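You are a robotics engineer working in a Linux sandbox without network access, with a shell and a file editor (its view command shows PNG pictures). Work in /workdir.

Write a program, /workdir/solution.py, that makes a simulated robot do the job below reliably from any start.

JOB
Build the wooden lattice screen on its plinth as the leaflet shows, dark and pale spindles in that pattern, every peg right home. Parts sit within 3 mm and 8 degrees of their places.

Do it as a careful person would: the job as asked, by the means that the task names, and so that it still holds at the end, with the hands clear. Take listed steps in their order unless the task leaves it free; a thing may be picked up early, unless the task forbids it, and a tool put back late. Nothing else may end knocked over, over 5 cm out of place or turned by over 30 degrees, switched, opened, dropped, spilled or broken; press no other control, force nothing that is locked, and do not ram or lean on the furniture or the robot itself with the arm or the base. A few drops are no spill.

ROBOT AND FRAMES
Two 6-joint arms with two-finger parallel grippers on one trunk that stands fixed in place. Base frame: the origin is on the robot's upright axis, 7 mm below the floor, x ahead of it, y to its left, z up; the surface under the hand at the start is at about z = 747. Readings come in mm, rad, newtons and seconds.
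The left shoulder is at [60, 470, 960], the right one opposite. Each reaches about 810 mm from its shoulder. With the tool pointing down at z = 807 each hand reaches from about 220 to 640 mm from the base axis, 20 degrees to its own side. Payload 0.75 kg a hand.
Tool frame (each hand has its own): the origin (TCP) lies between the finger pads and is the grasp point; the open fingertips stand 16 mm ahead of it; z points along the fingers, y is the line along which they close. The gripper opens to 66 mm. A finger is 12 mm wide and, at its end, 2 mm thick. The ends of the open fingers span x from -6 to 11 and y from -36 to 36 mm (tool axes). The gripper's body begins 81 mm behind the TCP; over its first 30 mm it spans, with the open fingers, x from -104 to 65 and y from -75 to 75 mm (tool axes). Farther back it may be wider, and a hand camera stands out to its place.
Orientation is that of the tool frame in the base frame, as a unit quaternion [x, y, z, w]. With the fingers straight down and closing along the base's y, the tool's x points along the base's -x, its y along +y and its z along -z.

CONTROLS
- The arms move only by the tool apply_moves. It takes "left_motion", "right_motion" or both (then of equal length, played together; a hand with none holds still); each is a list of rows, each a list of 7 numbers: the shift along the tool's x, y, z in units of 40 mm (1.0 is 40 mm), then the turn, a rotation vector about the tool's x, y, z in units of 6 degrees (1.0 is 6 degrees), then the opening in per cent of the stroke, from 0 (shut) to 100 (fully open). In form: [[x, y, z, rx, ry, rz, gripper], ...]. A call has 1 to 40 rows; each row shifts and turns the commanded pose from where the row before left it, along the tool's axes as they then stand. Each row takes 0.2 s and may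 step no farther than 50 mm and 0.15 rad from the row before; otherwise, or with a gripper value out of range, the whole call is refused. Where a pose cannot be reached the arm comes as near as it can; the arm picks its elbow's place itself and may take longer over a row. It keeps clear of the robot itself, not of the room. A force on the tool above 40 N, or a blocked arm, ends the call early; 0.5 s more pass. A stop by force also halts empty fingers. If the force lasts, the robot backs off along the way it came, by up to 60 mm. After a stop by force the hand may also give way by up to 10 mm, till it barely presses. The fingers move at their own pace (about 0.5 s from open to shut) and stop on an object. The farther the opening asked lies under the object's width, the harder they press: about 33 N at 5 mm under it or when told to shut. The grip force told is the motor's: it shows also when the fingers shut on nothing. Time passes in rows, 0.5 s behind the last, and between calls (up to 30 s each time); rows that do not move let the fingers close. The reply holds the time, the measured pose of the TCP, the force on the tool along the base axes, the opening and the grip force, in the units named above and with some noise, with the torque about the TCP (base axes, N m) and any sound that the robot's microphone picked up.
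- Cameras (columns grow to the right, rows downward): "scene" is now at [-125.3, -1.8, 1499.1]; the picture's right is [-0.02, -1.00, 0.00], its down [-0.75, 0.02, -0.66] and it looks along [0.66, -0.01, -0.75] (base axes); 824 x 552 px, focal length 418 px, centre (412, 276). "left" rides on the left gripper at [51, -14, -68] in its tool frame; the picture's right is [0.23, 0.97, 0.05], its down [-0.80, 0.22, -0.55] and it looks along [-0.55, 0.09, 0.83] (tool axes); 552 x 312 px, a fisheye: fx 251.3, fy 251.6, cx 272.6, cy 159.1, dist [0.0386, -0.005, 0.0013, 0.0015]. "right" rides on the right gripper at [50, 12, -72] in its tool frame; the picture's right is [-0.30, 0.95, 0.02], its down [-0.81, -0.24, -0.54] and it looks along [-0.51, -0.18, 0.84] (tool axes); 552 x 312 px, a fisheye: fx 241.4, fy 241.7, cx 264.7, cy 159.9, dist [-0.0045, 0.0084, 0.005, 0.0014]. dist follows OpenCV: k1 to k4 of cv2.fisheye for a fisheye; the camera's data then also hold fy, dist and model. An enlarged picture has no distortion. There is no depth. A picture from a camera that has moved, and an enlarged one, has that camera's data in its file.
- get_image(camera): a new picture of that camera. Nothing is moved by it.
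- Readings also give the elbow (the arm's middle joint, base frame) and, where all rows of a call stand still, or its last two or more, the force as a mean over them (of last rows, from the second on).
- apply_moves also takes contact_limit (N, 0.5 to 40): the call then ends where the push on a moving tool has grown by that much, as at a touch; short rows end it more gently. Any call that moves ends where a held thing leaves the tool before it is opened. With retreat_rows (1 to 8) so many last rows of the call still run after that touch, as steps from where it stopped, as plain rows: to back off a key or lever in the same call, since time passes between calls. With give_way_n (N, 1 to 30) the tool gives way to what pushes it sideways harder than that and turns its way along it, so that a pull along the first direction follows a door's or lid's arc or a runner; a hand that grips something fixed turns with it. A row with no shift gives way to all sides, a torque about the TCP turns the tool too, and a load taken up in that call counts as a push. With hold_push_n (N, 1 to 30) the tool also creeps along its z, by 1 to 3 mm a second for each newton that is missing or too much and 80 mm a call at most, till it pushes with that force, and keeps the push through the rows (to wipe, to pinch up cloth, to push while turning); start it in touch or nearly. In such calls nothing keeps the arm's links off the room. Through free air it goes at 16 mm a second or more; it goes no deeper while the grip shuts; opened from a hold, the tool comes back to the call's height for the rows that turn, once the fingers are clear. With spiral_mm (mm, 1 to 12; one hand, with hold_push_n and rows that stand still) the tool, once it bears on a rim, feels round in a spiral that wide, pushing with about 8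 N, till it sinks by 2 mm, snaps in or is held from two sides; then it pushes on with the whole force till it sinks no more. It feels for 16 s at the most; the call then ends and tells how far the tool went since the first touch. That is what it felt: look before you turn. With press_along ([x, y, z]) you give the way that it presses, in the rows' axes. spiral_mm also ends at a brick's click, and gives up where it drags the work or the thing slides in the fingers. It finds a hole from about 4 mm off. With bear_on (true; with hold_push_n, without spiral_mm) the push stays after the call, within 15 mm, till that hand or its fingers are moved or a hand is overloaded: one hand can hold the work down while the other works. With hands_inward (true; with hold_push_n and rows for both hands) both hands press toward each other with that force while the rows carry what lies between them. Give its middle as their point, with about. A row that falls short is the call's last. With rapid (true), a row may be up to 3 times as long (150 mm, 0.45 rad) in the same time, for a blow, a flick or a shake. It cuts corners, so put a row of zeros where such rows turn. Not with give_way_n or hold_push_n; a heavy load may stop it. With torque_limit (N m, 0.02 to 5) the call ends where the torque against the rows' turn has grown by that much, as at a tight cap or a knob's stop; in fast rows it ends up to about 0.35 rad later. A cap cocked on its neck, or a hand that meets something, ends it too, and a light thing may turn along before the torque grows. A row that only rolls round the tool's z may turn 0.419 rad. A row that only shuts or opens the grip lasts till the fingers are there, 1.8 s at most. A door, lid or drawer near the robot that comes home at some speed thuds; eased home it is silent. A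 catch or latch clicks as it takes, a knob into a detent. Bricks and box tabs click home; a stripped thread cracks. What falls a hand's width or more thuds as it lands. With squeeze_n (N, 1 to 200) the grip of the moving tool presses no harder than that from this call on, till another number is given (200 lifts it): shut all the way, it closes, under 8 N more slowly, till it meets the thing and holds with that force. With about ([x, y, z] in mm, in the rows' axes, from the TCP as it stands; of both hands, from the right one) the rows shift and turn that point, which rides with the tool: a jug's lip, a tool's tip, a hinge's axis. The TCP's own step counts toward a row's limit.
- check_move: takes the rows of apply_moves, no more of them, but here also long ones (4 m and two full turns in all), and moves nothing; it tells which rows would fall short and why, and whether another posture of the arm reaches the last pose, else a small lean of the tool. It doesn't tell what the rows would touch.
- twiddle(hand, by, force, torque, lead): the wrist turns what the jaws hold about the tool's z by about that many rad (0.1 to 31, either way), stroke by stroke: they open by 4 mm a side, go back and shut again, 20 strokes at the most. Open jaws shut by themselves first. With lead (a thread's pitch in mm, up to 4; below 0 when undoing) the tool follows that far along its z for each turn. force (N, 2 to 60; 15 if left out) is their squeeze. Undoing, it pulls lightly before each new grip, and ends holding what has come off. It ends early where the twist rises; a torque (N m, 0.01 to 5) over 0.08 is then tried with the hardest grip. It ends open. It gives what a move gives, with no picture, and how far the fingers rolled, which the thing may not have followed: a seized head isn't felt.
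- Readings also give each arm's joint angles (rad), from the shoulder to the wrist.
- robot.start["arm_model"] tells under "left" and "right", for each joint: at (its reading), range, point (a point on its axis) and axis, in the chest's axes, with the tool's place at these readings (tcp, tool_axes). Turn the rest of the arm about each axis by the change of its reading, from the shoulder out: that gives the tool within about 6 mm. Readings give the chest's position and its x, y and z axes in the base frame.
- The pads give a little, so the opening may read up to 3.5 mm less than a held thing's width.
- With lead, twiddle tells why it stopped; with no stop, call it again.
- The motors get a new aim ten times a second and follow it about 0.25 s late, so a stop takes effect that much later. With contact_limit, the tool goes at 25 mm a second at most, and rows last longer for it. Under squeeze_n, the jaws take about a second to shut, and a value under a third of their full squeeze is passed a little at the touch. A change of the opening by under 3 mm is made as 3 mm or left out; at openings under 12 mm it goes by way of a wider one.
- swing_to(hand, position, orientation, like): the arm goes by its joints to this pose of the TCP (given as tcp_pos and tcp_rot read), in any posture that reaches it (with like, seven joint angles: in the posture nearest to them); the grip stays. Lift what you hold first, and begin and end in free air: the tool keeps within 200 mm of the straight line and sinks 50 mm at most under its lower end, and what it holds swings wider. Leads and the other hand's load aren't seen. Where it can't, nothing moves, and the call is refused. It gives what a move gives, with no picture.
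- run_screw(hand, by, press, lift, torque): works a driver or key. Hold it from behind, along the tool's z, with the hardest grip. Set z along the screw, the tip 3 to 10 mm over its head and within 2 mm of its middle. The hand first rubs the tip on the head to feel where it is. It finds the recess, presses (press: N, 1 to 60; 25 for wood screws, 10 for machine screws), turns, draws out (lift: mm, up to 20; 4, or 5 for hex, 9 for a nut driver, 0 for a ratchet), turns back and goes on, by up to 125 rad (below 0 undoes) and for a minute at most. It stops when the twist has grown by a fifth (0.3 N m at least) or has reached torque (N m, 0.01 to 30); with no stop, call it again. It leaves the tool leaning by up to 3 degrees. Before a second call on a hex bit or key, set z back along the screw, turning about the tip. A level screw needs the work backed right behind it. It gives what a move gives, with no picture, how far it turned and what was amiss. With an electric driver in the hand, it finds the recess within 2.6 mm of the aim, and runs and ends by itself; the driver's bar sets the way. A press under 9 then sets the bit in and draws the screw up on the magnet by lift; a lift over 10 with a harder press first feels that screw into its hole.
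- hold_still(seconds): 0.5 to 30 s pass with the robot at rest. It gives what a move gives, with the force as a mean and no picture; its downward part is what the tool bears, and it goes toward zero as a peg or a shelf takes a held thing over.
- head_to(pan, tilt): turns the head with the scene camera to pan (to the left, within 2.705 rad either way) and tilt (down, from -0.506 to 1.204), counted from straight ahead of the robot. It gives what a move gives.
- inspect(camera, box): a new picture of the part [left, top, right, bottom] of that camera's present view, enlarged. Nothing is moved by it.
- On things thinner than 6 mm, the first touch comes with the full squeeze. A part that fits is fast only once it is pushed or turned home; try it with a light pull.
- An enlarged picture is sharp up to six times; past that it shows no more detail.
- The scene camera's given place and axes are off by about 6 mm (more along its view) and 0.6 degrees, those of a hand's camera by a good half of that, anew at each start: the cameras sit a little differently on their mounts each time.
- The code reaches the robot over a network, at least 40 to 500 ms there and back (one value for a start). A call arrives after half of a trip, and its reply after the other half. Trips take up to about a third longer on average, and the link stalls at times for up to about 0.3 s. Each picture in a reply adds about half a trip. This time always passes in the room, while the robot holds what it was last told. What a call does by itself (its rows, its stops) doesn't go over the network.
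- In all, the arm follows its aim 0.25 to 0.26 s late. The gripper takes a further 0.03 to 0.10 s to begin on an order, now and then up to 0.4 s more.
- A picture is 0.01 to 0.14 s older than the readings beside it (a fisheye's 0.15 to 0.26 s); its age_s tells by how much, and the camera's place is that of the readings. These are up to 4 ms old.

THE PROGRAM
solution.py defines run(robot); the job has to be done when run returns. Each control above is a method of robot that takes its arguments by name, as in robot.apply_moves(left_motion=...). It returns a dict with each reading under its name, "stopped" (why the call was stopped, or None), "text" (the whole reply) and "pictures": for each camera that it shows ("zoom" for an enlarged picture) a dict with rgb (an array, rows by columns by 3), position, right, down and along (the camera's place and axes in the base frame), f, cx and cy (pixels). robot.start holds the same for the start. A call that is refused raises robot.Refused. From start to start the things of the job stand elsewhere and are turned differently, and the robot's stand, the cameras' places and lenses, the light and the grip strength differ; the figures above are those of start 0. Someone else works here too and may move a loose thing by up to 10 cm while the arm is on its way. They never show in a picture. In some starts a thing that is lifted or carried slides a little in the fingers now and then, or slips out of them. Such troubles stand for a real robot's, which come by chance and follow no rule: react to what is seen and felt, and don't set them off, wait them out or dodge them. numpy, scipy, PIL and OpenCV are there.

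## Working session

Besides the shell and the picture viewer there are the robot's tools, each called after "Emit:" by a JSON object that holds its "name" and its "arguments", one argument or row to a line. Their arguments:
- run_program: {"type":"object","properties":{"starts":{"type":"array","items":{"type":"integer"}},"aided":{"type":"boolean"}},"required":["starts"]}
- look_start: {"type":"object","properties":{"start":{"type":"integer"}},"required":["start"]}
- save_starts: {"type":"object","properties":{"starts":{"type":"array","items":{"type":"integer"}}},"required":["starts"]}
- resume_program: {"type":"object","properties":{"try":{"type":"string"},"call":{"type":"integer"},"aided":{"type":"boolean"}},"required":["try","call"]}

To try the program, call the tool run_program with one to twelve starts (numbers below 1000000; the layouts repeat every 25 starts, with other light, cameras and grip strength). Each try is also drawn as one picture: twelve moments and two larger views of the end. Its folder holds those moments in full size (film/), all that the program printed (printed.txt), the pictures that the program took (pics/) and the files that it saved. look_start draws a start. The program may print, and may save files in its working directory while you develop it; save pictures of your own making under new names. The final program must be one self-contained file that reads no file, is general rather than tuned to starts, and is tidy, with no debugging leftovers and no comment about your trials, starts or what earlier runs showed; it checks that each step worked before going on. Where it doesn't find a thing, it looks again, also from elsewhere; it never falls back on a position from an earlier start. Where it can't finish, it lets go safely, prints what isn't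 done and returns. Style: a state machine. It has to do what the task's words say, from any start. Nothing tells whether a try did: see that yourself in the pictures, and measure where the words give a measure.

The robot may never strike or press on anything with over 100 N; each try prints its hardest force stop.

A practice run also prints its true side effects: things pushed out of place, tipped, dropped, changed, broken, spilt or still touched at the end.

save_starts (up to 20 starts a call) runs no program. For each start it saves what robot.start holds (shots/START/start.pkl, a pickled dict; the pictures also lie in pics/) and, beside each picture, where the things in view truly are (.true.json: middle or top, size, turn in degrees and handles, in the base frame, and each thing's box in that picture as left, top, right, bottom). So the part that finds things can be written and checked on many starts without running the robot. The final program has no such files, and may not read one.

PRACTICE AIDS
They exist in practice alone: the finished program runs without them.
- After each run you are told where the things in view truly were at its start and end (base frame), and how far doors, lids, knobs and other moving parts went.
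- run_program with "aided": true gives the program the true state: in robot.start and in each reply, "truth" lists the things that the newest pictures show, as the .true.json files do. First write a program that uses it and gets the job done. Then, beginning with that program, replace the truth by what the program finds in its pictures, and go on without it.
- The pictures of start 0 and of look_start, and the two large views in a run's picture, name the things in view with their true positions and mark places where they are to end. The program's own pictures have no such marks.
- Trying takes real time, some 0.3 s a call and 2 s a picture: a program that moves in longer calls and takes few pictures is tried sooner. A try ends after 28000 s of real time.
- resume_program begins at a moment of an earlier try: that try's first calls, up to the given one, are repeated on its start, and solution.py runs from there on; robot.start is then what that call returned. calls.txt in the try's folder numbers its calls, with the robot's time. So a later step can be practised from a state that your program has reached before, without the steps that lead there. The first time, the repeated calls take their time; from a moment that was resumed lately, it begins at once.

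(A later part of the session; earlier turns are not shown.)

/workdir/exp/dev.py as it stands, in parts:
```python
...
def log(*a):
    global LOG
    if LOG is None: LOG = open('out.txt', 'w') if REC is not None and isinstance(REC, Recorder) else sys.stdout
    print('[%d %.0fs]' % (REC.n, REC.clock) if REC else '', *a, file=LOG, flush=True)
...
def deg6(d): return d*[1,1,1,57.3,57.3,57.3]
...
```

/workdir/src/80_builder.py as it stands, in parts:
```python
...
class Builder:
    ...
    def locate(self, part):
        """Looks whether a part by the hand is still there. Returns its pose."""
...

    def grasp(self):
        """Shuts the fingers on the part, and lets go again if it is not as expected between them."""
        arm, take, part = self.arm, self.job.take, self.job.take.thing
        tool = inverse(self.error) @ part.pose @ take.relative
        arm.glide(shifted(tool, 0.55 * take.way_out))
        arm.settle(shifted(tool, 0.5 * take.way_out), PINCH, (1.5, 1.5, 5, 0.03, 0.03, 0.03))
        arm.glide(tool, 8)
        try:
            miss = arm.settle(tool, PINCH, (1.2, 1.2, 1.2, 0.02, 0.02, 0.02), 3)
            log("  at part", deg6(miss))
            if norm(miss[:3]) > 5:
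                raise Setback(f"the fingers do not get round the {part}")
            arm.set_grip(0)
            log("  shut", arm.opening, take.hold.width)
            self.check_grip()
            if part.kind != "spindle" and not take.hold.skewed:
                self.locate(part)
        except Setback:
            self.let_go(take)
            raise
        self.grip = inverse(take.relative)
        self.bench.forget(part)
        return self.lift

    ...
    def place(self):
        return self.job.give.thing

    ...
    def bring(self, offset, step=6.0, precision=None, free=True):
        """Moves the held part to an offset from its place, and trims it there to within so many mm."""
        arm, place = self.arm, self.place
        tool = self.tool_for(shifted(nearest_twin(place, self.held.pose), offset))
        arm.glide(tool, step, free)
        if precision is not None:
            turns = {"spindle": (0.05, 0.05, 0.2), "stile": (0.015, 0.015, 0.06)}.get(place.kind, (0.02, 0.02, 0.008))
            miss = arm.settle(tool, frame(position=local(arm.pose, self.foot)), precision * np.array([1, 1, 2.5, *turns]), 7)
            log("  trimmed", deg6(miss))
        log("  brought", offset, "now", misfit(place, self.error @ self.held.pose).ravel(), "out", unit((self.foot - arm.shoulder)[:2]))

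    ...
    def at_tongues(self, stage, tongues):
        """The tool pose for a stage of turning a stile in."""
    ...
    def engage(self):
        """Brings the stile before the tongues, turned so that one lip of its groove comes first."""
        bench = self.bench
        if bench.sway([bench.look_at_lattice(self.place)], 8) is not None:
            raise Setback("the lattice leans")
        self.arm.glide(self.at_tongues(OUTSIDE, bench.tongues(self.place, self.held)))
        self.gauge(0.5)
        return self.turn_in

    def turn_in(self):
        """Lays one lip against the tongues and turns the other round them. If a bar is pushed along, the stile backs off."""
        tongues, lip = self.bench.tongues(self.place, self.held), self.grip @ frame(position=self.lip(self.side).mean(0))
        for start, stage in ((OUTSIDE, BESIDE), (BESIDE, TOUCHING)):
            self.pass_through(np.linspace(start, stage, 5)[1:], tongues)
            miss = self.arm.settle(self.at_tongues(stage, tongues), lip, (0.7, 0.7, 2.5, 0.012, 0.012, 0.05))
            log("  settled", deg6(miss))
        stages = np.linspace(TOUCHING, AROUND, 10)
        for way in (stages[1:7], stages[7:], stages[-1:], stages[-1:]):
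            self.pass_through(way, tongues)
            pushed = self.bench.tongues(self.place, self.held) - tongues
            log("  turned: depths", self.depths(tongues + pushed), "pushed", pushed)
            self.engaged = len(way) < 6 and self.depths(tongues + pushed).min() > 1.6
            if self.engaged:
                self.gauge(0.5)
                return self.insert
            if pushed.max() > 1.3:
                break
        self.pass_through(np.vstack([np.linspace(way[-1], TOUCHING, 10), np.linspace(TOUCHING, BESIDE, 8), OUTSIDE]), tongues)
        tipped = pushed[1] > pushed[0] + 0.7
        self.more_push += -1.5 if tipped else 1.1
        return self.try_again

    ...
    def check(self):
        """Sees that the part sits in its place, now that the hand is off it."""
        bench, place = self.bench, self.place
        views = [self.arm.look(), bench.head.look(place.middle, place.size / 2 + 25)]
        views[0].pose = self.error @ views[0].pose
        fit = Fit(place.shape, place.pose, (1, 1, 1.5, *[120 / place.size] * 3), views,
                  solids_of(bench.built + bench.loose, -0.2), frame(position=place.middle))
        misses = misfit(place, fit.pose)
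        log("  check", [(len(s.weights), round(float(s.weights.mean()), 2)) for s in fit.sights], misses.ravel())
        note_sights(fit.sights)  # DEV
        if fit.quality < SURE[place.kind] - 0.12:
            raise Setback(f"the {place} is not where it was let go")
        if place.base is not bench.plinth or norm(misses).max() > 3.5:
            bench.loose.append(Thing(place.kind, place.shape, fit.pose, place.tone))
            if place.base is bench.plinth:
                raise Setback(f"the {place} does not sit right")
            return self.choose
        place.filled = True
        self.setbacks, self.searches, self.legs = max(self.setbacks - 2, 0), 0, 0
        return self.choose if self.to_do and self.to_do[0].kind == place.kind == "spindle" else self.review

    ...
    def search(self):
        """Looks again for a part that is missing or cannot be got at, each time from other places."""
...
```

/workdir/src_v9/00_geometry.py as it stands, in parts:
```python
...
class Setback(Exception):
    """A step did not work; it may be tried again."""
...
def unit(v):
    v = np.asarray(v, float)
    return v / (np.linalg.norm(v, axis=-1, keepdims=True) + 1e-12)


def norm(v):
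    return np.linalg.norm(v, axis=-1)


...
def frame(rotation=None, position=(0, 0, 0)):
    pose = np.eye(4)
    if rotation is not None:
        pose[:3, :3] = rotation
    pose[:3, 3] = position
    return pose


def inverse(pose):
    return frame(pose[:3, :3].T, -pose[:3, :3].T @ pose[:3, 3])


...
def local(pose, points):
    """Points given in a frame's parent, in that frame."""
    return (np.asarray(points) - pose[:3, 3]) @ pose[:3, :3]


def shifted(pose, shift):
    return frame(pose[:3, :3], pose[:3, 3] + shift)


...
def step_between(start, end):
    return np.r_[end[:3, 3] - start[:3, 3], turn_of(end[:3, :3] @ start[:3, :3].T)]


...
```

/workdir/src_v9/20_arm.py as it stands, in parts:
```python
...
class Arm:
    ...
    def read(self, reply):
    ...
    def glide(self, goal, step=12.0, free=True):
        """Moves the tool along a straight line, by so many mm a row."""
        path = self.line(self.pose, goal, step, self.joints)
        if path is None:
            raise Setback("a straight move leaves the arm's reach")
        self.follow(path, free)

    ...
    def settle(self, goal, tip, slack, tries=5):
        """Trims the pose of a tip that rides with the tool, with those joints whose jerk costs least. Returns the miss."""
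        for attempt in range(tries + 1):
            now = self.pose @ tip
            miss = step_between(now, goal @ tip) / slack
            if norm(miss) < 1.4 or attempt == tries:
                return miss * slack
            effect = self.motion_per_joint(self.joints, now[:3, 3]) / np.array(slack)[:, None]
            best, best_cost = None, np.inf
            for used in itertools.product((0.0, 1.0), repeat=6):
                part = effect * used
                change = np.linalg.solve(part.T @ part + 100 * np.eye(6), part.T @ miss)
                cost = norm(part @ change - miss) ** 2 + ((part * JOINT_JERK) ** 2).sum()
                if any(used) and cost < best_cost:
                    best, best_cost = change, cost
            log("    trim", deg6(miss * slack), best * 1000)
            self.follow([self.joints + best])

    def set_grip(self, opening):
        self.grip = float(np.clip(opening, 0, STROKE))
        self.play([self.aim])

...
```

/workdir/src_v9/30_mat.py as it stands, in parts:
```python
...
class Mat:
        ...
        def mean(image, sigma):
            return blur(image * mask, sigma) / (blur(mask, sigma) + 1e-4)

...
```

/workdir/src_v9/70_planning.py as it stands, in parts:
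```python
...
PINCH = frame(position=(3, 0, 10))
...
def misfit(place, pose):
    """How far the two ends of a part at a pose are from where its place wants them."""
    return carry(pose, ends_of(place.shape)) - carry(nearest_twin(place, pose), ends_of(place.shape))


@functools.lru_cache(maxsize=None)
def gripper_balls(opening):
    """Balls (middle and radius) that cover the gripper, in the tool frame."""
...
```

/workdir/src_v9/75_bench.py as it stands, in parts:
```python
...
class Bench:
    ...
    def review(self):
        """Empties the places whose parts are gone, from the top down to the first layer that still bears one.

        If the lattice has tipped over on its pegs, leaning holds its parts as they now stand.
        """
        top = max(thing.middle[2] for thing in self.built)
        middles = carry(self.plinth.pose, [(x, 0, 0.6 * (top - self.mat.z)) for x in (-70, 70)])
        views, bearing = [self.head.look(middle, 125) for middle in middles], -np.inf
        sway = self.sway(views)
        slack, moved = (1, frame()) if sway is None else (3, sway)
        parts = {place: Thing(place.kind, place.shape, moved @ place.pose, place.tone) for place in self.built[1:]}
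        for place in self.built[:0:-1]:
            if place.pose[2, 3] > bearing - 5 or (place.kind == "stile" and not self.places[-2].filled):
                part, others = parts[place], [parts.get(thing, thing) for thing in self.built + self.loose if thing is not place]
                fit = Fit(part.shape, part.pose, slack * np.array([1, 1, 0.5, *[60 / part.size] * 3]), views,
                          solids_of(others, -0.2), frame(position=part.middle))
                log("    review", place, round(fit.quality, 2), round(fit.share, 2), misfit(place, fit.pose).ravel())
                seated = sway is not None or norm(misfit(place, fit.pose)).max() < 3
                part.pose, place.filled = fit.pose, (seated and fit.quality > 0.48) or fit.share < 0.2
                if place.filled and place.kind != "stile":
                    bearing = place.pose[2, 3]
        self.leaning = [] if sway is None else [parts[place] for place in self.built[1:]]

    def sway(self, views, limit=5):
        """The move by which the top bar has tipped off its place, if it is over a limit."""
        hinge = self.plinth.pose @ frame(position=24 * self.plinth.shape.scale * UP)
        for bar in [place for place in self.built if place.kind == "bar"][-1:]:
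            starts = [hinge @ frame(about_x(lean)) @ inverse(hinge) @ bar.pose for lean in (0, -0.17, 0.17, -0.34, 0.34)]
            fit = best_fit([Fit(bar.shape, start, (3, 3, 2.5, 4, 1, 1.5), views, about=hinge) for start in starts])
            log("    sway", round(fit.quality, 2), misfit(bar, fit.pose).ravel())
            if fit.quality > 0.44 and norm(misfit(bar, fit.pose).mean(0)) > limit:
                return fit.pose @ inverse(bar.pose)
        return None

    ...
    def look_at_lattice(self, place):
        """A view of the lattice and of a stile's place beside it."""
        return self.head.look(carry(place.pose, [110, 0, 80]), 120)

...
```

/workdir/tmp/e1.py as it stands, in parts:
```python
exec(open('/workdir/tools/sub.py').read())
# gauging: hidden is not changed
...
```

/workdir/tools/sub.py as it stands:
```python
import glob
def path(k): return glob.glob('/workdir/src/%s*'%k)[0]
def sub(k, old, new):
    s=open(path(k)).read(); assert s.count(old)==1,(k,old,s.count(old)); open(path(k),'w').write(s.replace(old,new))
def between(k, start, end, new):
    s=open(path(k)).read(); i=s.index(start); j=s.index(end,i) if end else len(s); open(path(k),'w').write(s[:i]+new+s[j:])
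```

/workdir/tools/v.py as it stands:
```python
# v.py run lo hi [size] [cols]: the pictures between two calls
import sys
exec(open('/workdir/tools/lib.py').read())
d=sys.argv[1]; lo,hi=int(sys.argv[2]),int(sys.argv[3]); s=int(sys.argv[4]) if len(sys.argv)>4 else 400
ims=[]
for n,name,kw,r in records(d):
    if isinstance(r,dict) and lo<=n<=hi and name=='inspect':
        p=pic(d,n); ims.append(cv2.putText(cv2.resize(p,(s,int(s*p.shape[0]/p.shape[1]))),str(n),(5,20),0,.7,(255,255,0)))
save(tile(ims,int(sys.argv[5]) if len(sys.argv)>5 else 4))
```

```bash
cd /workdir
cat > tools/q3.py <<'E'
# heights of rail and crest at insertion, check and review
import glob,re,sys,numpy as np
def nums(l): return np.array(re.findall(r'-?\d+\.?\d*(?:e-?\d+)?',l[l.rindex('['):]),float)
for p in sorted(glob.glob('/workdir/runs/%s_*/out.txt'%sys.argv[1])):
    job='';o={}
    for l in open(p):
        if 'JOB' in l: job=re.search(r'(spindle|bar|stile|rail|crest)',l).group(1)+('VIA' if 'VIA' in l else '')
        if job in('rail','crest'):
            for k in('inserted','check','review '+job):
                if '  '+k+' ' in l:
                    m=nums(l).reshape(2,3); o[job,k[:3]]=np.round(m[:,2]+(m[:,0] if k[0]=='r' else 0),1)
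    if o: print(p.split('/')[3],' | '.join('%s %s %s'%(a[0],b,v) for (a,b),v in o.items()))
E
python3 tools/q3.py '03[456]'; ls runs/036_start66/film | tail -4
```

```text
034_start34 r ins [0.8 2. ] | r che [0.8 0.3] | r rev [0.4 0.9] | c ins [1.5 1.7] | c che [1.1 0.6] | c rev [1.1 1.2]
034_start35 r ins [3.3 4.8] | r che [0.1 0.7] | r rev [0.2 0.3] | c ins [0.3 1.3] | c che [1.2 1.2] | c rev [1.2 1.1]
034_start36 r ins [ 1.1 -0.1] | r che [0.6 0.4] | r rev [1.  0.7] | c ins [1.4 1.1] | c che [0.5 0.9] | c rev [1.2 1.4]
034_start39 r ins [0.7 1. ] | r che [0.4 0.6] | r rev [2.1 1.1] | c ins [1.4 2. ] | c che [1.4 1.5] | c rev [0.8 0.6]
034_start40 r ins [0.8 0.6] | r che [0.8 0.6] | r rev [0.7 0.7] | c ins [2.3 1. ] | c che [1.1 2.3] | c rev [1.  1.5]
034_start41 r ins [1.9 0.7] | r che [2.1 1.1] | r rev [1.1 0.8] | c ins [4.  2.5] | c che [2.6 1.8] | c rev [1.3 1.3]
035_start46 r ins [1.2 0.5] | r che [0.4 0.2] | r rev [0.9 1.4] | c ins [1.2 0.9] | c che [-0.4  0.7] | c rev [1.7 2. ]
035_start48 r ins [1.  0.9] | r che [1.3 1.4] | r rev [0.7 1. ] | c ins [1.3 1.7] | c che [1.5 1.9] | c rev [1.5 1.3]
035_start54 r ins [0.9 1.1] | r che [-0.   0.2] | r rev [0.9 1.1] | c ins [0.4 0.9] | c che [-0.1  0.1] | c rev [1.4 1.2]
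035_start56 r ins [0.7 1.4] | r che [0.6 0.7] | r rev [0.6 0.8] | c ins [1.6 0.8] | c che [ 0.7 -0.4] | c rev [1.3 1.7]
035_start59 r ins [0.2 0.3] | r che [-0.5 -1.1] | r rev [0.4 1.1] | c ins [0.4 1. ] | c che [0.3 0.2] | c rev [1.1 1.3]
035_start60 r ins [-0.8  1.3] | r che [-0.3  0.3] | r rev [0.5 0.7] | c ins [0.6 2.1] | c che [1.6 1.1] | c rev [1.1 1.4]
035_start64 r ins [0.6 1.3] | r che [1.2 0.3] | r rev [0.6 0.5] | c ins [1.2 1. ] | c che [1.4 1. ] | c rev [1.3 0.7]
035_start70 r ins [-0.   0.8] | r che [0.6 0.2] | r rev [0.9 0.2] | c ins [1.1 1.7] | c che [1.1 1.5] | c rev [1.3 1.3]
036_start51 r ins [0.3 1. ] | r che [ 0.6 -0.2] | r rev [0.2 1. ] | c ins [1.1 2. ] | c che [1.  0.4] | c rev [0.6 1.4]
036_start52 r ins [1.3 0.2] | r che [0.2 0.2] | r rev [0.8 0.8] | c ins [1.  0.8] | c che [0.9 0.8] | c rev [1.1 1.4]
036_start55 r ins [2.4 0.9] | r che [1.  0.6] | r rev [1.  0.7] | c ins [0.7 1.6] | c che [1.4 1.3] | c rev [1.6 1.3]
036_start61 r ins [-0.3  4.9] | r che [-0.6  0.3] | r rev [1.3 0.4] | c ins [0.8 0.8] | c che [ 0.5 -0.2] | c rev [1.9 1.5]
036_start62 r ins [0.6 0.4] | r che [0.4 0.5] | r rev [0.2 0.5] | c ins [0.9 1.4] | c che [0.8 1. ] | c rev [1.1 1.5]
036_start63 r ins [-0.   0.3] | r che [-0.6  0.4] | r rev [0.5 0.2] | c ins [1.2 1.2] | c che [1.2 1.5] | c rev [1.6 1.4]
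036_start65 r ins [1.1 0.9] | r che [1.  0.9] | r rev [0.5 0.5] | c ins [1.6 1.2] | c che [1.2 2.7] | c rev [1.  1.2]
036_start66 r ins [-0.   0.8] | r che [0.  1.1] | r rev [1.  1.1] | c ins [2.9 1.7] | c che [2.5 1.2] | c rev [1.7 0.8]
036_start68 r ins [0.9 0.6] | r che [0.1 0.7] | r rev [0.7 1. ] | c ins [0.6 1.9] | c che [1.5 1.2] | c rev [1.  1.4]
036_start69 r ins [0.8 0.1] | r che [0.1 0.6] | r rev [0.2 1.2] | c ins [1.4 1.3] | c che [1.1 1.3] | c rev [0.7 1.2]
08_660s.png
09_909s.png
10_1015s.png
11_1154s.png
```

```bash
cd /workdir && python3 tools/v.py 036_start66 863 868 700 2
```

```text
(no output)
```

View /workdir/tmp/a.png

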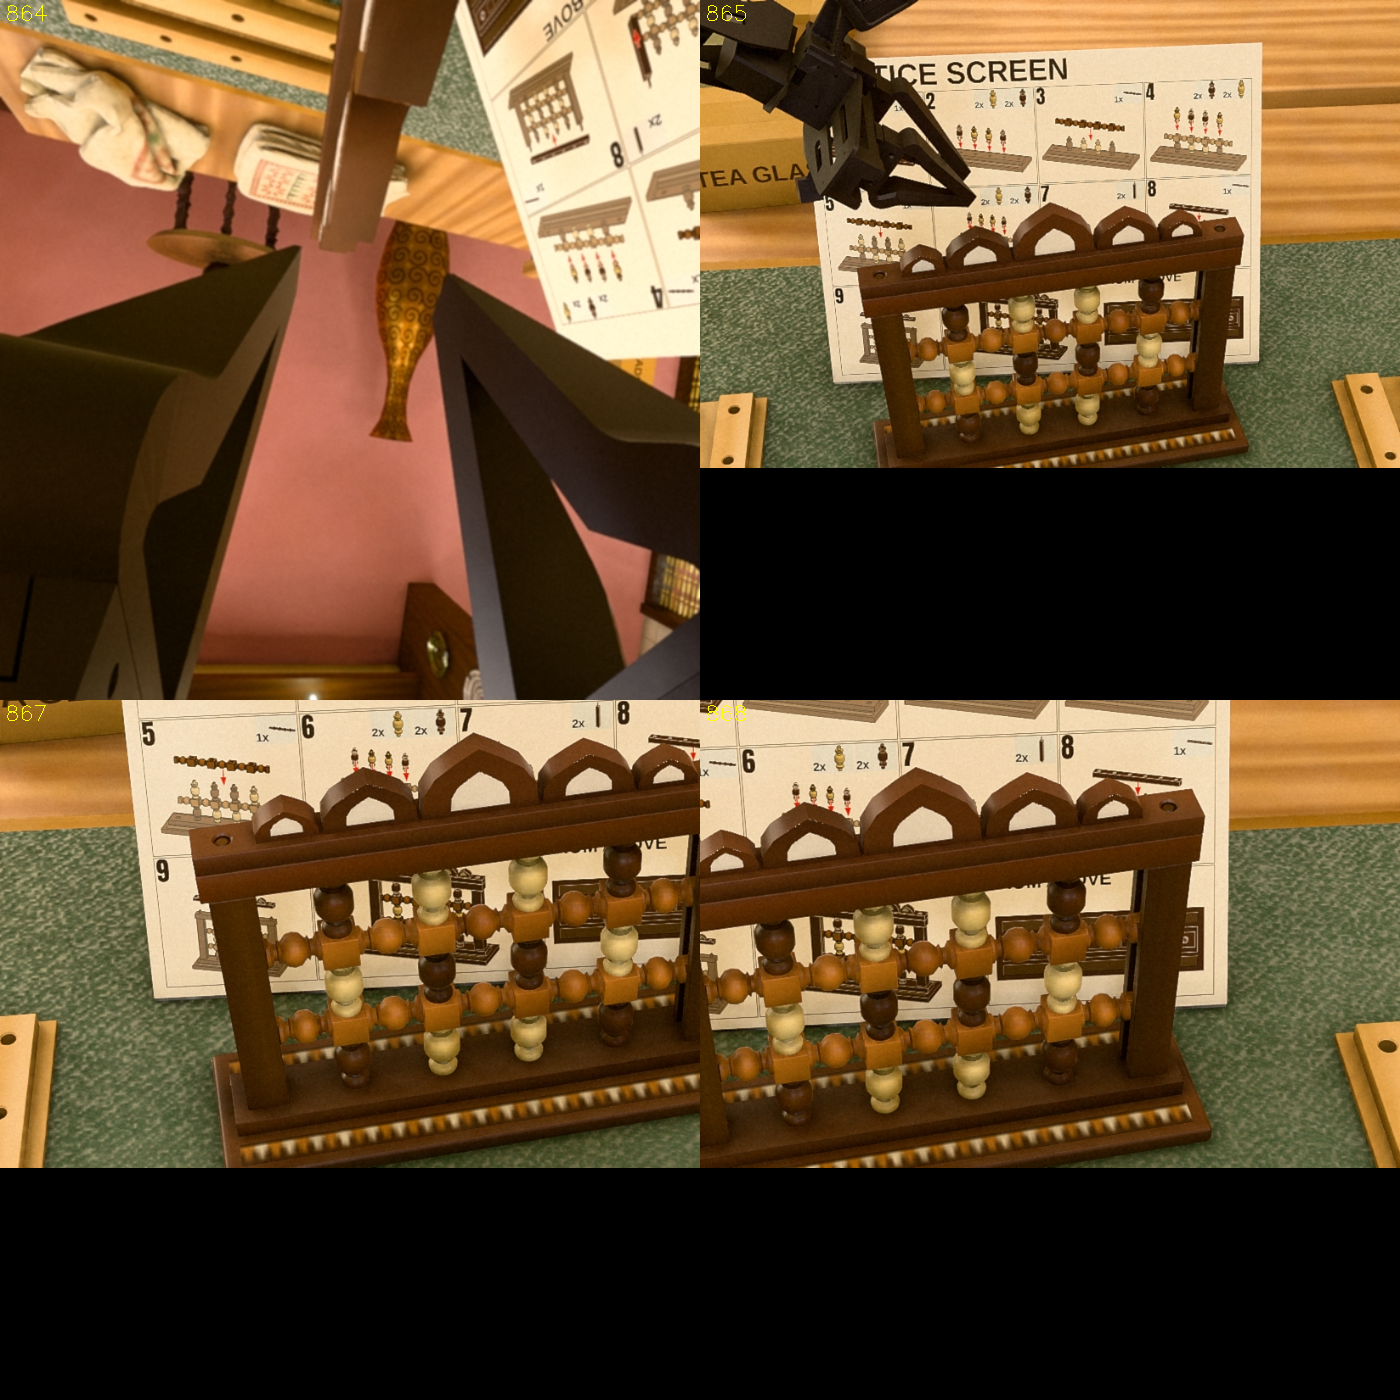

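```bash
cd /workdir && cat > tools/q4.py <<'E'
import glob,re,sys,numpy as np,collections
def nums(l): return np.array(re.findall(r'-?\d+\.?\d*(?:e[-+]?\d+)?',l[l.rindex('['):l.rindex(']')]),float)
S=collections.defaultdict(list); H=dict(spindle=110,bar=100,stile=110,rail=185,crest=220,sway=130)
for p in sorted(glob.glob('/workdir/runs/%s_*/out.txt'%sys.argv[1])):
    for l in open(p):
        if re.search(r'\] plinth 0',l): P=nums(l)
        if 'JOB' in l: job=re.search(r'(spindle|bar|stile|rail|crest)',l).group(1); via='VIA' in l
        if 'REDIRECT' in l: via=True
        m=re.search(r'  (review|sway|check) (?:dark |pale )?(\w*)',l)
        if m and not(m.group(1)=='check' and via):
            k={'sway':'sway','check':job}.get(m.group(1),m.group(2)) if m.group(1)!='review' else m.group(2)
            if m.group(1)=='review' and float(l.split(k)[1].split()[0])<0.48: continue
            ray=P+[0,0,H[k]]-[-125,0,1499]; ray/=np.linalg.norm(ray)
            e=nums(l).reshape(2,3)
            if k=='sway': e=e.mean(0,keepdims=True)
            e2=e-[0,0,dict(rail=.5,crest=1.1).get(k,0)]
            S[m.group(1),k].append((np.linalg.norm(e,axis=1).max(),np.linalg.norm(e2-0.6*np.outer(e2@ray,ray),axis=1).max()))
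for k,v in sorted(S.items()):
    v=np.array(v); print(k,len(v),'old',np.round(np.median(v[:,0]),1),np.sort(v[:,0])[-5:].round(1),'new',np.round(np.median(v[:,1]),1),np.sort(v[:,1])[-8:].round(1))
E
python3 tools/q4.py '03[456]'; sed -n '/def make_shapes/,$p' src/40_shapes.py
```

```text
('check', 'bar') 55 old 0.7 [1.2 1.3 1.5 1.6 1.7] new 0.5 [0.8 0.8 0.8 0.8 0.9 0.9 0.9 1. ]
('check', 'crest') 24 old 1.6 [2.5 2.6 3.1 3.2 3.2] new 0.5 [0.7 0.8 0.9 0.9 1.  1.  1.3 1.3]
('check', 'rail') 24 old 1.0 [1.4 1.5 1.6 2.2 2.3] new 0.6 [0.7 0.7 0.7 0.8 0.9 1.  1.  1. ]
('check', 'spindle') 334 old 0.7 [1.7 1.8 2.1 2.2 2.5] new 0.5 [1.1 1.1 1.2 1.2 1.2 1.3 1.4 1.4]
('check', 'stile') 49 old 0.8 [1.7 1.8 2.6 2.6 2.8] new 0.7 [0.9 1.  1.  1.1 1.2 1.2 1.3 1.4]
('review', 'bar') 56 old 0.4 [0.6 0.8 0.8 0.9 1. ] new 0.4 [0.6 0.6 0.6 0.6 0.6 0.8 0.8 0.9]
('review', 'crest') 25 old 1.1 [1.2 1.4 1.4 1.5 3.5] new 0.5 [0.6 0.6 0.7 0.7 0.7 0.7 0.9 1.1]
('review', 'rail') 24 old 0.7 [0.9 1.  1.  1.4 1.7] new 0.4 [0.5 0.5 0.5 0.6 0.6 0.7 1.1 1.2]
('review', 'spindle') 711 old 0.5 [ 2.2 75.6 75.9 77.7 78. ] new 0.4 [ 1.8  2.   2.1  2.2 49.9 50.1 50.5 50.5]
('review', 'stile') 96 old 0.6 [1.  1.  1.1 1.3 1.8] new 0.6 [0.8 0.9 0.9 1.  1.  1.1 1.1 1.8]
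('sway', 'sway') 324 old 1.2 [ 3.6  4.6  5.  46.  46.6] new 0.6 [ 1.5  1.7  1.9  2.   2.6  2.7 29.5 30. ]
def make_shapes(scale):
    """The shapes of the kit. Long parts lie along their x, with the origin in the middle of the underside."""
    shapes = {kind: Shape(scale) for kind in ("plinth", "spindle", "bar", "stile", "rail", "crest", "rack")}
    plinth, spindle, bar, stile, rail, crest, rack = shapes.values()

    plinth.add_block((0, 0, 6), (159.5, 49.5, 5.5))
    plinth.add_block((0, 0, 18), (150, 20, 6))
    plinth.add_holes(COLUMNS, 0, 24, 4.25)
    plinth.add_holes(POSTS, 0, 24, 5.15)

    spindle.add_turned([(-z, r) for z, r in SPINDLE_PROFILE[::-1]] + SPINDLE_PROFILE)
    for half in ((10, 10, 8), (8, 8, 20), (3.9, 3.9, 29)):
        spindle.add_box((0, 0, 0), half)

    for x in COLUMNS:
        bar.add_block((x, 0, 10), (10, 10, 10))
    for x in (-120.25, 120.25):
        bar.add_block((x, 0, 10), (3.75, 3.75, 8))
    bar.add_holes(COLUMNS, 0, 20, 4.2)
    bar.add_box((0, 0, 10), (116, 8.5, 8.5))
    bar.blocks = np.vstack([bar.blocks, bar.boxes[-1]])

    stile.add_block((-3.5, 0, 80), (8.5, 12, 80))
    for y in (-8.4, 8.4):
        stile.add_block((8.5, y, 80), (3.5, 3.6, 80))
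    joint = (np.abs(stile.edges[:, 0] - 5 * scale) < 0.01) & (np.abs(stile.edges[:, 1]) > 4 * scale)
    stile.edges = stile.edges[~joint]
    stile.add_turned([(160, 3.9), (186.75, 3.9), (188, 2.65), (188.01, 0)])
    stile.add_turned([(-12.01, 0), (-12, 3.6), (-10.75, 4.85), (0, 4.85)])
    stile.add_box((0, 0, 88), (4.5, 4.5, 100))

    rail.add_block((0, 0, 9), (146, 12, 9))
    rail.add_holes([*COLUMNS, *POSTS], 0, 18, 4.25)

    crest.add_block((0, 0, 6), (146, 12, 6))
    crest.add_holes(POSTS, 0, 12, 4.25)
    for x, half, height in ARCHES:
        crest.add_box((x, 0, 12 + height / 2), (half, 7, height / 2))
        crest.blocks = np.vstack([crest.blocks, scale * np.array([x, 0, 12, 0.75 * half, 7, 0.6 * height])])
        arch = [(0, 0), (1, 0), (1, 0.33), (0.75, 0.62), (0, 1)]
        for y, side in itertools.product((-7, 7), (-1, 1)):
            crest.add_edges([(x + side * half * u, y, 12 + height * v) for u, v in arch[1:]])
            crest.add_edges([(x + side * half * u / 2, y, 15 + 0.59 * height * v) for u, v in arch])

    rack.add_block((0, 0, 2.25), (125, 52, 2.25))
    for y in (-27, 27):
        rack.add_block((0, y, 10.5), (120, 15, 6))
        rack.add_holes((-100, -40, 20), y, 16.5, 4.25)
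    return shapes
```

```bash
cd /workdir && cat > tmp/e.py <<'E'
exec(open('/workdir/tools/sub.py').read())
sub('70','''@functools.lru_cache(maxsize=None)
def gripper_balls''','''def seen_misfit(place, pose, view):
    """A misfit in which the line of sight, along which a view errs most, counts less."""
    misses, ray = misfit(place, pose), unit(place.middle - view.eye)
    return misses - 0.6 * np.outer(misses @ ray, ray)


@functools.lru_cache(maxsize=None)
def gripper_balls''')
sub('75','norm(misfit(place, fit.pose)).max() < 3\n','norm(seen_misfit(place, fit.pose, views[0])).max() < 2.8\n')
sub('75','def sway(self, views, limit=5):','def sway(self, views, limit=3.8):')
sub('75','norm(misfit(bar, fit.pose).mean(0)) > limit','norm(seen_misfit(bar, fit.pose, views[0]).mean(0)) > limit')
sub('80','[bench.look_at_lattice(self.place)], 8)','[bench.look_at_lattice(self.place)], 6)')
sub('80','misses = misfit(place, fit.pose)\n','misses = seen_misfit(place, fit.pose, views[1])\n')
sub('80','norm(misses).max() > 3.5:','norm(misses).max() > 2.8:')
sub('20','if norm(miss) < 1.4 or attempt == tries:','if norm(miss) < 1.4 or attempt == tries or self.stopped:')
sub('20','''        """Trims the pose of a tip that rides with the tool, with those joints whose jerk costs least. Returns the miss."""''','''        """Trims the pose of a tip that rides with the tool, with those joints whose jerk costs least."""''')
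between('20','''        for attempt in range(tries + 1):''','''            effect = self.motion''','''        for _ in range(tries):
            now = self.pose @ tip
            miss = step_between(now, goal @ tip) / slack
            if norm(miss) < 1.4 or self.stopped:
                return
''')
between('80','''    def grasp(self):''','''            arm.set_grip(0)''','''    def grasp(self):
        """Lowers the fingers round the part by short steps and shuts them. They let go if it is not as expected."""
        arm, take, part = self.arm, self.job.take, self.job.take.thing
        tool = inverse(self.error) @ part.pose @ take.relative
        arm.glide(shifted(tool, 0.55 * take.way_out), 8)
        arm.settle(shifted(tool, 0.5 * take.way_out), PINCH, (1.5, 1.5, 5, 0.03, 0.03, 0.03))
        try:
            if part.kind != "spindle":
                self.locate(part)
            for share in (0.2, 0):
                arm.glide(shifted(tool, share * take.way_out), 5)
                log("  at part", deg6(step_between(arm.pose, shifted(tool, share * take.way_out))))
                if arm.stopped or norm(step_between(arm.pose, shifted(tool, share * take.way_out))[:3]) > 7:
                    raise Setback(f"the fingers do not get round the {part}")
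            arm.settle(tool, PINCH, (1.2, 1.2, 1.2, 0.02, 0.02, 0.02), 3)
''')
sub('80','''            miss = arm.settle(tool, frame(position=local(arm.pose, self.foot)), precision * np.array([1, 1, 2.5, *turns]), 7)
            log("  trimmed", deg6(miss))
''','''            arm.settle(tool, frame(position=local(arm.pose, self.foot)), precision * np.array([1, 1, 2.5, *turns]), 7)
''')
sub('80','''            miss = self.arm.settle(self.at_tongues(stage, tongues), lip, (0.7, 0.7, 2.5, 0.012, 0.012, 0.05))
            log("  settled", deg6(miss))
''','''            self.arm.settle(self.at_tongues(stage, tongues), lip, (0.7, 0.7, 2.5, 0.012, 0.012, 0.05))
''')
E
python3 tmp/e.py; grep -n "settle(" src/*.py | cut -c1-120; cat > tmp/t.py <<'E'
# first miss after the final descent in grasp, from old logs
import glob,re,numpy as np
M=[];F=[]
for p in sorted(glob.glob('/workdir/runs/03[456]_*/out.txt')):
    on=False
    for l in open(p):
        if 'refit' in l: on=True; t=[]
        if on and '  trim ' in l: t.append((int(l[1:].split()[0]),np.array(l.split('[')[2].split(']')[0].split(),float)))
        if 'at part' in l:
            on=False; n=int(l[1:].split()[0]); e=np.array(l.split('[')[2].split(']')[0].split(),float)
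            F.append(np.linalg.norm(e[:3]))
            for k,m in t[::-1]:
                if k==n-1: n=k; e=m
            M.append(np.linalg.norm(e[:3]))
print(len(M),np.median(M),np.sort(M)[-15:].round(1),np.sort(F)[-8:].round(1))
E
python3 tmp/t.py
```

```text
src/20_arm.py:232:    def settle(self, goal, tip, slack, tries=5):
src/80_builder.py:166:        arm.settle(shifted(tool, 0.5 * take.way_out), PINCH, (1.5, 1.5, 5, 0.03, 0.03, 0.03))
src/80_builder.py:175:            arm.settle(tool, PINCH, (1.2, 1.2, 1.2, 0.02, 0.02, 0.02), 3)
src/80_builder.py:300:            arm.settle(tool, frame(position=local(arm.pose, self.foot)), precision * np.array([1, 
src/80_builder.py:357:            self.arm.settle(self.at_tongues(stage, tongues), lip, (0.7, 0.7, 2.5, 0.012, 0.012, 0.
601 1.204574613712243 [ 3.2  3.2  3.3  3.3  3.3  3.4  3.4  3.6  3.7  3.8  3.8  4.1  4.1 14.
 15.5] [ 1.7  1.7  2.6  2.9  4.3  4.5 14.1 15.6]
```

```bash
cd /workdir && cat src/00_geometry.py src/10_camera.py src/30_mat.py src/60_leaflet.py; cat tools/build.py
```

```text
"""Builds the wooden lattice screen on its plinth, as its leaflet shows.

Lengths are in mm, angles in rad unless said otherwise; poses are 4 x 4 frames in the base frame.
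"""
import functools
import itertools

import cv2
import numpy as np

cv2.setNumThreads(1)

UP = np.array([0.0, 0.0, 1.0])


class Setback(Exception):
    """A step did not work; it may be tried again."""


# ---------------------------------------------------------------- geometry

def unit(v):
    v = np.asarray(v, float)
    return v / (np.linalg.norm(v, axis=-1, keepdims=True) + 1e-12)


def norm(v):
    return np.linalg.norm(v, axis=-1)


def turn(vector):
    """The rotation matrix of a rotation vector."""
    return cv2.Rodrigues(np.array(vector, float))[0]


def turn_of(matrix):
    """The rotation vector of a rotation matrix."""
    skew = 0.5 * np.array([matrix[2, 1] - matrix[1, 2], matrix[0, 2] - matrix[2, 0], matrix[1, 0] - matrix[0, 1]])
    if np.trace(matrix) > 2.9999:
        return skew
    return cv2.Rodrigues(np.ascontiguousarray(matrix))[0].ravel()


def about_x(angle):
    c, s = np.cos(angle), np.sin(angle)
    return np.array([[1, 0, 0], [0, c, -s], [0, s, c]])


def about_y(angle):
    c, s = np.cos(angle), np.sin(angle)
    return np.array([[c, 0, s], [0, 1, 0], [-s, 0, c]])


def about_z(angle):
    c, s = np.cos(angle), np.sin(angle)
    return np.array([[c, -s, 0], [s, c, 0], [0, 0, 1]])


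def wrap(angle):
    return (angle + np.pi) % (2 * np.pi) - np.pi


def heading(v):
    return np.arctan2(v[1], v[0])


def frame(rotation=None, position=(0, 0, 0)):
    pose = np.eye(4)
    if rotation is not None:
        pose[:3, :3] = rotation
    pose[:3, 3] = position
    return pose


def inverse(pose):
    return frame(pose[:3, :3].T, -pose[:3, :3].T @ pose[:3, 3])


def carry(pose, points):
    """Points given in a frame, in that frame's parent."""
    return np.asarray(points) @ pose[:3, :3].T + pose[:3, 3]


def local(pose, points):
    """Points given in a frame's parent, in that frame."""
    return (np.asarray(points) - pose[:3, 3]) @ pose[:3, :3]


def shifted(pose, shift):
    return frame(pose[:3, :3], pose[:3, 3] + shift)


def nudged(pose, step):
    """The pose shifted by step[:3] and turned about its own origin by step[3:6], in the parent's axes."""
    return frame(turn(step[3:6]) @ pose[:3, :3], pose[:3, 3] + step[:3])


def step_between(start, end):
    return np.r_[end[:3, 3] - start[:3, 3], turn_of(end[:3, :3] @ start[:3, :3].T)]


def quaternion(matrix):
    vector = turn_of(matrix)
    half = norm(vector) / 2
    return [*map(float, unit(vector) * np.sin(half)), float(np.cos(half))]


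def jacobian(function, x, eps=1e-3):
    value = function(x)
    return value, np.array([(function(x + eps * e) - value) / eps for e in np.eye(len(x))]).T


def blur(image, sigma):
    return cv2.GaussianBlur(image, (0, 0), sigma)
# ---------------------------------------------------------------- cameras

def camera_pose(picture):
    u, _, v = np.linalg.svd(np.array([picture["right"], picture["down"], picture["along"]]).T)
    return frame(u @ v, picture["position"])


class View:
    """A pinhole picture, and the pose of the camera that took it."""

    def __init__(self, picture, owner):
        self.rgb = np.ascontiguousarray(picture["rgb"])
        self.f = float(picture["f"])
        self.centre = np.array([picture["cx"], picture["cy"]]) - 0.5
        self.size = np.array(self.rgb.shape[1::-1])
        self.owner = owner
        self.read_pose = camera_pose(picture)
        self.pose = owner.true_camera(self.read_pose)
        self.blinds = carry_planes(inverse(self.pose), owner.blinds)

    @property
    def eye(self):
        return self.pose[:3, 3]

    def edges(self):
        return Edges(self.rgb)

    @property
    def solids(self):
        """The parts of the robot that stand in the camera's way."""
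        return carry_planes(self.pose, self.blinds)

    def project(self, points):
        seen = local(self.pose, points)
        return self.centre + self.f * seen[..., :2] / np.maximum(seen[..., 2:], 1.0)

    def rays(self, pixels):
        flat = (np.asarray(pixels, float) - self.centre) / self.f
        return unit(np.concatenate([flat, np.ones_like(flat[..., :1])], -1)) @ self.pose[:3, :3].T

    def inside(self, pixels, margin=2):
        return ((pixels > margin) & (pixels < self.size - 1 - margin)).all(-1)


class Head:
    """The scene camera."""

    def __init__(self, robot, arms):
        self.robot, self.arms = robot, arms
        self.error = np.zeros(6)
        self.whole = None

    @property
    def blinds(self):
        return np.vstack([arm.solids for arm in self.arms])

    def true_camera(self, read_pose):
        return nudged(read_pose, self.error)

    def overview(self, pan=0.0, tilt=0.82):
        self.robot.head_to(pan=pan, tilt=tilt)
        self.robot.hold_still(seconds=0.5)
        self.whole = View(self.robot.get_image(camera="scene")["pictures"]["scene"], self)
        return self.whole

    def look(self, point, radius):
        """An enlarged view of what lies within radius of a point."""
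        middle = self.whole.project(point)
        half = max(radius * self.whole.f / local(self.whole.pose, point)[2], self.whole.size[1] / 12)
        middle = np.clip(middle, half, self.whole.size - half)
        box = [int(round(v)) for v in (*(middle - half), *(middle + half))]
        return View(self.robot.inspect(camera="scene", box=box)["pictures"]["zoom"], self)
# ---------------------------------------------------------------- the mat, and calibration on it

def log_colour(rgb):
    return np.log(np.asarray(rgb, np.float32) + 4)


def greenness(logs):
    return 1.3 * logs[..., 1] - logs[..., 0] - 0.3 * logs[..., 2]


def like_felt(logs, felt, slack=1.0):
    """Where log colours are those of the mat's felt."""
    change = logs - felt
    tint = np.hypot((change[..., 1] - change[..., 0]) / 0.16, (change[..., 1] - change[..., 2]) / 0.25)
    return (tint < slack) & (np.abs(change[..., 1]) < 0.6 * slack)


def felt_colour(logs):
    """The log colour of the felt, from pixels of which a good share shows it."""
    logs = logs[(logs[:, 1] > np.log(40)) & (logs[:, 1] < np.log(235))]
    if len(logs) < 200:
        return None
    green = logs[:, 1] - logs[:, 0] + 0.3 * np.minimum(logs[:, 1] - logs[:, 2], 0.5)
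    return np.median(logs[green >= np.percentile(green, 75)], 0)


class Chart:
    """A level grid of cells: rows run along a frame's x, columns along its y."""

    def __init__(self, pose, low, high, cell):
        self.pose, self.low, self.cell = pose, np.array(low, float), cell
        self.shape = tuple(int(v) for v in (np.array(high) - low) / cell)

    def points(self, cells, height=0.0):
        flat = self.low + np.asarray(cells) * self.cell
        return carry(self.pose, np.concatenate([flat, np.full_like(flat[..., :1], height)], -1))

    def cells(self, points):
        return (local(self.pose, points)[..., :2] - self.low) / self.cell

    def draw(self, view, image, height=0.0):
        """A view's image as it falls on the grid at a height, and where it does."""
        coarse = np.meshgrid(*(np.arange(-4, n + 4, 4) + 1.5 for n in self.shape), indexing="ij")
        pixels = np.clip(view.project(self.points(np.stack(coarse, -1), height)), -2000, 3000).astype(np.float32)
        pixels = cv2.resize(pixels, None, fx=4, fy=4)[4:4 + self.shape[0], 4:4 + self.shape[1]]
        return cv2.remap(image, pixels, None, cv2.INTER_LINEAR), view.inside(pixels)


def find_mat(view, z):
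    """The pose of the green mat: x away from the robot, y to the left."""
    chart = Chart(frame(position=(0, 0, z)), (100, -900), (1100, 900), 3.0)
    logs = blur(log_colour(chart.draw(view, view.rgb)[0]), 1)
    felt = felt_colour(logs[70:190, 210:390].reshape(-1, 3))
    if felt is None:
        return None
    mask = cv2.morphologyEx(like_felt(logs, felt).astype(np.uint8), cv2.MORPH_OPEN, np.ones((3, 3)))
    count, labels, stats, _ = cv2.connectedComponentsWithStats(cv2.dilate(mask, np.ones((13, 13))))
    if count < 2:
        return None
    cells = np.argwhere((labels == 1 + np.argmax(stats[1:, cv2.CC_STAT_AREA])) & (mask > 0))
    middle, size, angle = cv2.minAreaRect(cells.astype(np.float32))
    if not (650 < max(size) * chart.cell < 1000 and 380 < min(size) * chart.cell < 650):
        return None
    return frame(about_z(np.radians((angle + 45) % 90 - 45)), chart.points(middle))


class Mat:
    """A map of the speckle of the felt, against which any camera's pose can be measured."""

    HALF = np.array([270, 430])
    PATCH = 32

    def __init__(self, pose, views):
        self.pose = pose
        self.chart = Chart(pose, -self.HALF - 60, self.HALF + 60, 1.0)
        layers = [self.speckle(view, self.chart) for view in views]
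        seen = sum(mask for _, mask in layers)
        self.map = sum(speckle for speckle, _ in layers) / np.maximum(seen, 1)
        self.known = (seen > 0).astype(np.float32)

    @property
    def z(self):
        return self.pose[2, 3]

    @staticmethod
    def speckle(view, chart):
        rgb, seen = chart.draw(view, view.rgb)
        logs = log_colour(rgb)
        smooth = blur(logs, 1.5)
        felt = felt_colour(smooth[::3, ::3][seen[::3, ::3]])
        mask = seen & (like_felt(smooth, felt, 1.4) if felt is not None else False)
        mask = cv2.erode(mask.astype(np.uint8), np.ones((5, 5))).astype(np.float32)

        def mean(image, sigma):
            return blur(image * mask, sigma) / (blur(mask, sigma) + 1e-4)

        grey = logs.mean(2)
        band = (mean(grey, 0.7) - mean(grey, 2.5)) * mask
        return band / np.sqrt(mean(band * band, 4) + 2e-5), mask

    def match(self, view, search):
        """Pixels of a view, and the points of the map that they show."""
        corners = view.rays(np.array([[0, 0], [0, 1], [1, 0], [1, 1]]) * view.size)
        reach = np.minimum((view.eye[2] - self.z) / np.maximum(-corners[:, 2:], 1e-3), 480)
        cells = self.chart.cells(view.eye + corners * reach)
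        low = np.maximum(cells.min(0), 55).astype(int)
        high = np.minimum(cells.max(0), np.array(self.chart.shape) - 55).astype(int)
        size, pairs = self.PATCH, []
        if (high - low > size).all():
            speckle, mask = self.speckle(view, Chart(self.pose, self.chart.low + low, self.chart.low + high, 1.0))
            stride = int(np.clip(np.sqrt(mask.sum() / 70), 14, 32))
            for i, j in itertools.product(*(range(0, n - size, stride) for n in mask.shape)):
                felt = mask[i:i + size, j:j + size]
                if felt.mean() < 0.4:
                    continue
                a, b = low + (i, j) - search
                area = self.map[a:a + size + 2 * search, b:b + size + 2 * search]
                score = cv2.matchTemplate(area, speckle[i:i + size, j:j + size], cv2.TM_CCORR) / felt.sum()
                score *= np.sign(score.max() + score.min())  # seen from behind, the felt's relief shows reversed
                _, best, _, (v, u) = cv2.minMaxLoc(score)
                if best < 0.35 or min(u, v) == 0 or max(u, v) == 2 * search:
                    continue
                middle = np.argwhere(felt * self.known[a + u:a + u + size, b + v:b + v + size]).mean(0)
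                fine = [peak_offset(score[u - 1:u + 2, v]), peak_offset(score[u, v - 1:v + 2])]
                pairs.append([low + (i, j) + middle, middle + (a + u, b + v) + fine])
        points = self.chart.points(np.reshape(pairs, (-1, 2, 2)))
        return view.project(points[:, 0]), points[:, 1]

    def locate(self, view, searches, doubt):
        """Corrects a view's pose, which is in doubt by so many mm. Returns the matches that agree with it."""
        start, step = view.pose, np.zeros(6)
        spread = doubt * np.array([1, 1, 1, 0.003, 0.003, 0.003])
        for search in searches:
            pixels, points = self.match(view, search)
            if len(pixels) < 8:
                view.pose = start
                return None

            def misses(x):
                view.pose = nudged(start, x * spread)
                return (view.project(points) - pixels).ravel() * 250 / view.f

            for scale in np.geomspace(search, 0.4, 7):
                miss, slope = jacobian(misses, step)
                weight = np.repeat(1 / (scale ** 2 + norm(miss.reshape(-1, 2)) ** 2), 2)
                step = step - np.linalg.solve(slope.T * weight @ slope + np.eye(6), slope.T @ (weight * miss) + step)
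            good = norm(misses(step).reshape(-1, 2)) < 0.8
        if good.sum() < max(8, 0.6 * len(good)):
            view.pose = start
            return None
        return pixels[good], points[good]


def peak_offset(three):
    """Where the parabola through three samples peaks, from the middle one."""
    return 0.5 * (three[0] - three[2]) / np.minimum(three[0] - 2 * three[1] + three[2], -1e-9)


def calibrate(head, arms, mat, sightings):
    """Fits the errors of the head, the joints and the hand cameras to sightings of the mat. Returns its height."""
    arm_spread = [0.02, 0.012, 0.015, 0.06, 0.02, 0.06, 3.5, 3.5, 3.5, 0.005, 0.005, 0.002]
    spread = np.array([7, 7, 7, 0.012, 0.012, 0.012, 15] + 2 * arm_spread)
    eye = head.whole.read_pose[:3, 3]
    sightings = [(view, pixels, (points - eye - head.error[:3]) @ turn(head.error[3:]))
                 for view, pixels, points in sightings]

    def misses(x, view, pixels, rays, wobble=0.0):
        x = x * spread
        own = x[7 + 12 * arms.index(view.owner):][:12]
        rays = rays @ turn(x[3:6]).T
        points = eye + x[:3] + rays * (mat.z + x[6] - eye[2] - x[2]) / rays[:, 2:]
        view.pose = view.owner.tool_at(view.read_joints + own[:6] + wobble) @ nudged(view.owner.read_mount, own[6:])
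        return (view.project(points) - pixels).ravel() * 500 / view.f

    x = np.zeros(len(spread))
    for iteration in range(5):
        normal, pull = np.eye(len(x)), x.copy()
        for sighting in sightings:
            miss, slope = jacobian(lambda x: misses(x, *sighting), x)
            loose = jacobian(lambda w: misses(x, *sighting, 0.0007 * w), np.zeros(6))[1]
            both = np.c_[slope, miss]
            weighed = both - loose @ np.linalg.solve(loose.T @ loose + np.eye(6), loose.T @ both)
            trust = 1 / max(1.0, miss @ weighed[:, -1] / (30 + 0.5 * len(miss))) ** 2 if iteration > 1 else 1.0
            normal += trust * slope.T @ weighed[:, :-1]
            pull += trust * slope.T @ weighed[:, -1]
        x = x - np.linalg.solve(normal, pull)
    for sighting in sightings:
        misses(x, *sighting)
    x = x * spread
    head.error = x[:6]
    for arm, own in zip(arms, x[7:].reshape(2, 12)):
        arm.offsets, arm.mount_error = own[:6], own[6:]
    return mat.z + x[6]
# ---------------------------------------------------------------- the leaflet

CARD = (800, 680)


def card_corners(view):
    """The corners of the white card in a view: top left, top right, bottom right, bottom left."""
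    white = blur(view.rgb.min(2).astype(np.float32), 1)
    rows, columns = white.shape
    paper = np.percentile(white[rows // 3:-rows // 3, columns // 3:-columns // 3], 70)
    mask = cv2.morphologyEx((white > 0.8 * paper).astype(np.uint8), cv2.MORPH_CLOSE, np.ones((5, 5)))
    outlines = cv2.findContours(mask, cv2.RETR_EXTERNAL, cv2.CHAIN_APPROX_NONE)[0]
    outline = max(outlines, key=cv2.contourArea)
    corners = cv2.approxPolyDP(cv2.convexHull(outline), 40, True)[:, 0].astype(float)
    if len(corners) != 4:
        return None
    corners = corners[np.argsort(heading((corners - corners.mean(0)).T))]
    sides = []
    for start, end in zip(corners, np.roll(corners, -1, 0)):
        near = np.abs((outline[:, 0] - start) @ (unit(end - start)[::-1] * [1, -1])) < 10
        du, dv, u, v = cv2.fitLine(outline[near], cv2.DIST_L1, 0, 0.01, 0.001).ravel()
        sides.append([dv, -du, du * v - dv * u])
    corners = np.cross(np.roll(sides, 1, 0), sides)
    return corners[:, :2] / corners[:, 2:]


def card_in_room(view, corners, z):
    """The card as an obstacle: a rectangle whose lower edge rests at a height."""
    rays = view.rays(corners)
    points = rays * np.abs(np.linalg.svd((rays * [[1], [-1], [1], [-1]]).T)[2][-1])[:, None]
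    points = view.eye + points * (z - view.eye[2]) / points[2:, 2].mean()
    width, height = points[1] - points[0], points[0] - points[3]
    normal = unit(np.cross(width, height))
    pose = frame(np.c_[unit(width), np.cross(normal, unit(width)), normal], points.mean(0))
    return slab(pose, (0, 0, -10), (norm(width) / 2 + 10, norm(height) / 2 + 10, 20))


def read_pattern(view, corners):
    """The tones of the spindles that the red arrows of steps 2, 4 and 6 carry: rows from below, left to right."""
    flat = cv2.getPerspectiveTransform(np.float32(corners), np.float32(np.array([[0, 0], [1, 0], [1, 1], [0, 1]]) * CARD))
    card = cv2.warpPerspective(view.rgb, flat, CARD)
    card = card / (cv2.morphologyEx(cv2.medianBlur(card, 5), cv2.MORPH_CLOSE, np.ones((61, 61))) + 1.0)
    shades = []
    for step in (2, 4, 6):
        top, left = 68 + 200 * ((step - 1) // 4), 16 + 192 * ((step - 1) % 4)
        red, green, blue = cv2.split(card[top:top + 200, left:left + 192])
        arrows, yellow = blur(red - 2 * green + blue, 2)[55:], blur(green - blue, 2)
        row = []
        for _ in COLUMNS:
            u, v = cv2.minMaxLoc(arrows)[3]
            arrows[:, max(u - 12, 0):u + 12] = -1
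            row.append((u, yellow[v + 15:v + 42, u].max()))
        shades.append([shade for _, shade in sorted(row)])
    ranked = np.sort(shades, axis=None)
    gap = np.diff(ranked).argmax()
    log("leaflet", ranked)
    if ranked[gap + 1] - ranked[gap] < 0.04:
        return None
    return [["pale" if shade > ranked[gap] else "dark" for shade in row] for row in shades]
import sys,glob,re
# build.py final | build.py dev [exp.py]
mode=sys.argv[1]
parts=[open(f).read().strip('\n') for f in sorted(glob.glob('/workdir/src/*.py'))]
s='\n\n\n'.join(parts)+'\n'
if mode=='final':
    s=''.join(l for l in s.splitlines(True) if not l.lstrip().startswith('log(') and '# DEV' not in l)
else:
    s+='\n\n'+open('/workdir/exp/dev.py').read()
    for f in sys.argv[2:]: s+='\n\n'+open(f).read()
    s+='\nrun = dev_wrap(run)\n'
compile(s,'solution.py','exec')
open('/workdir/solution.py','w').write(s)
```

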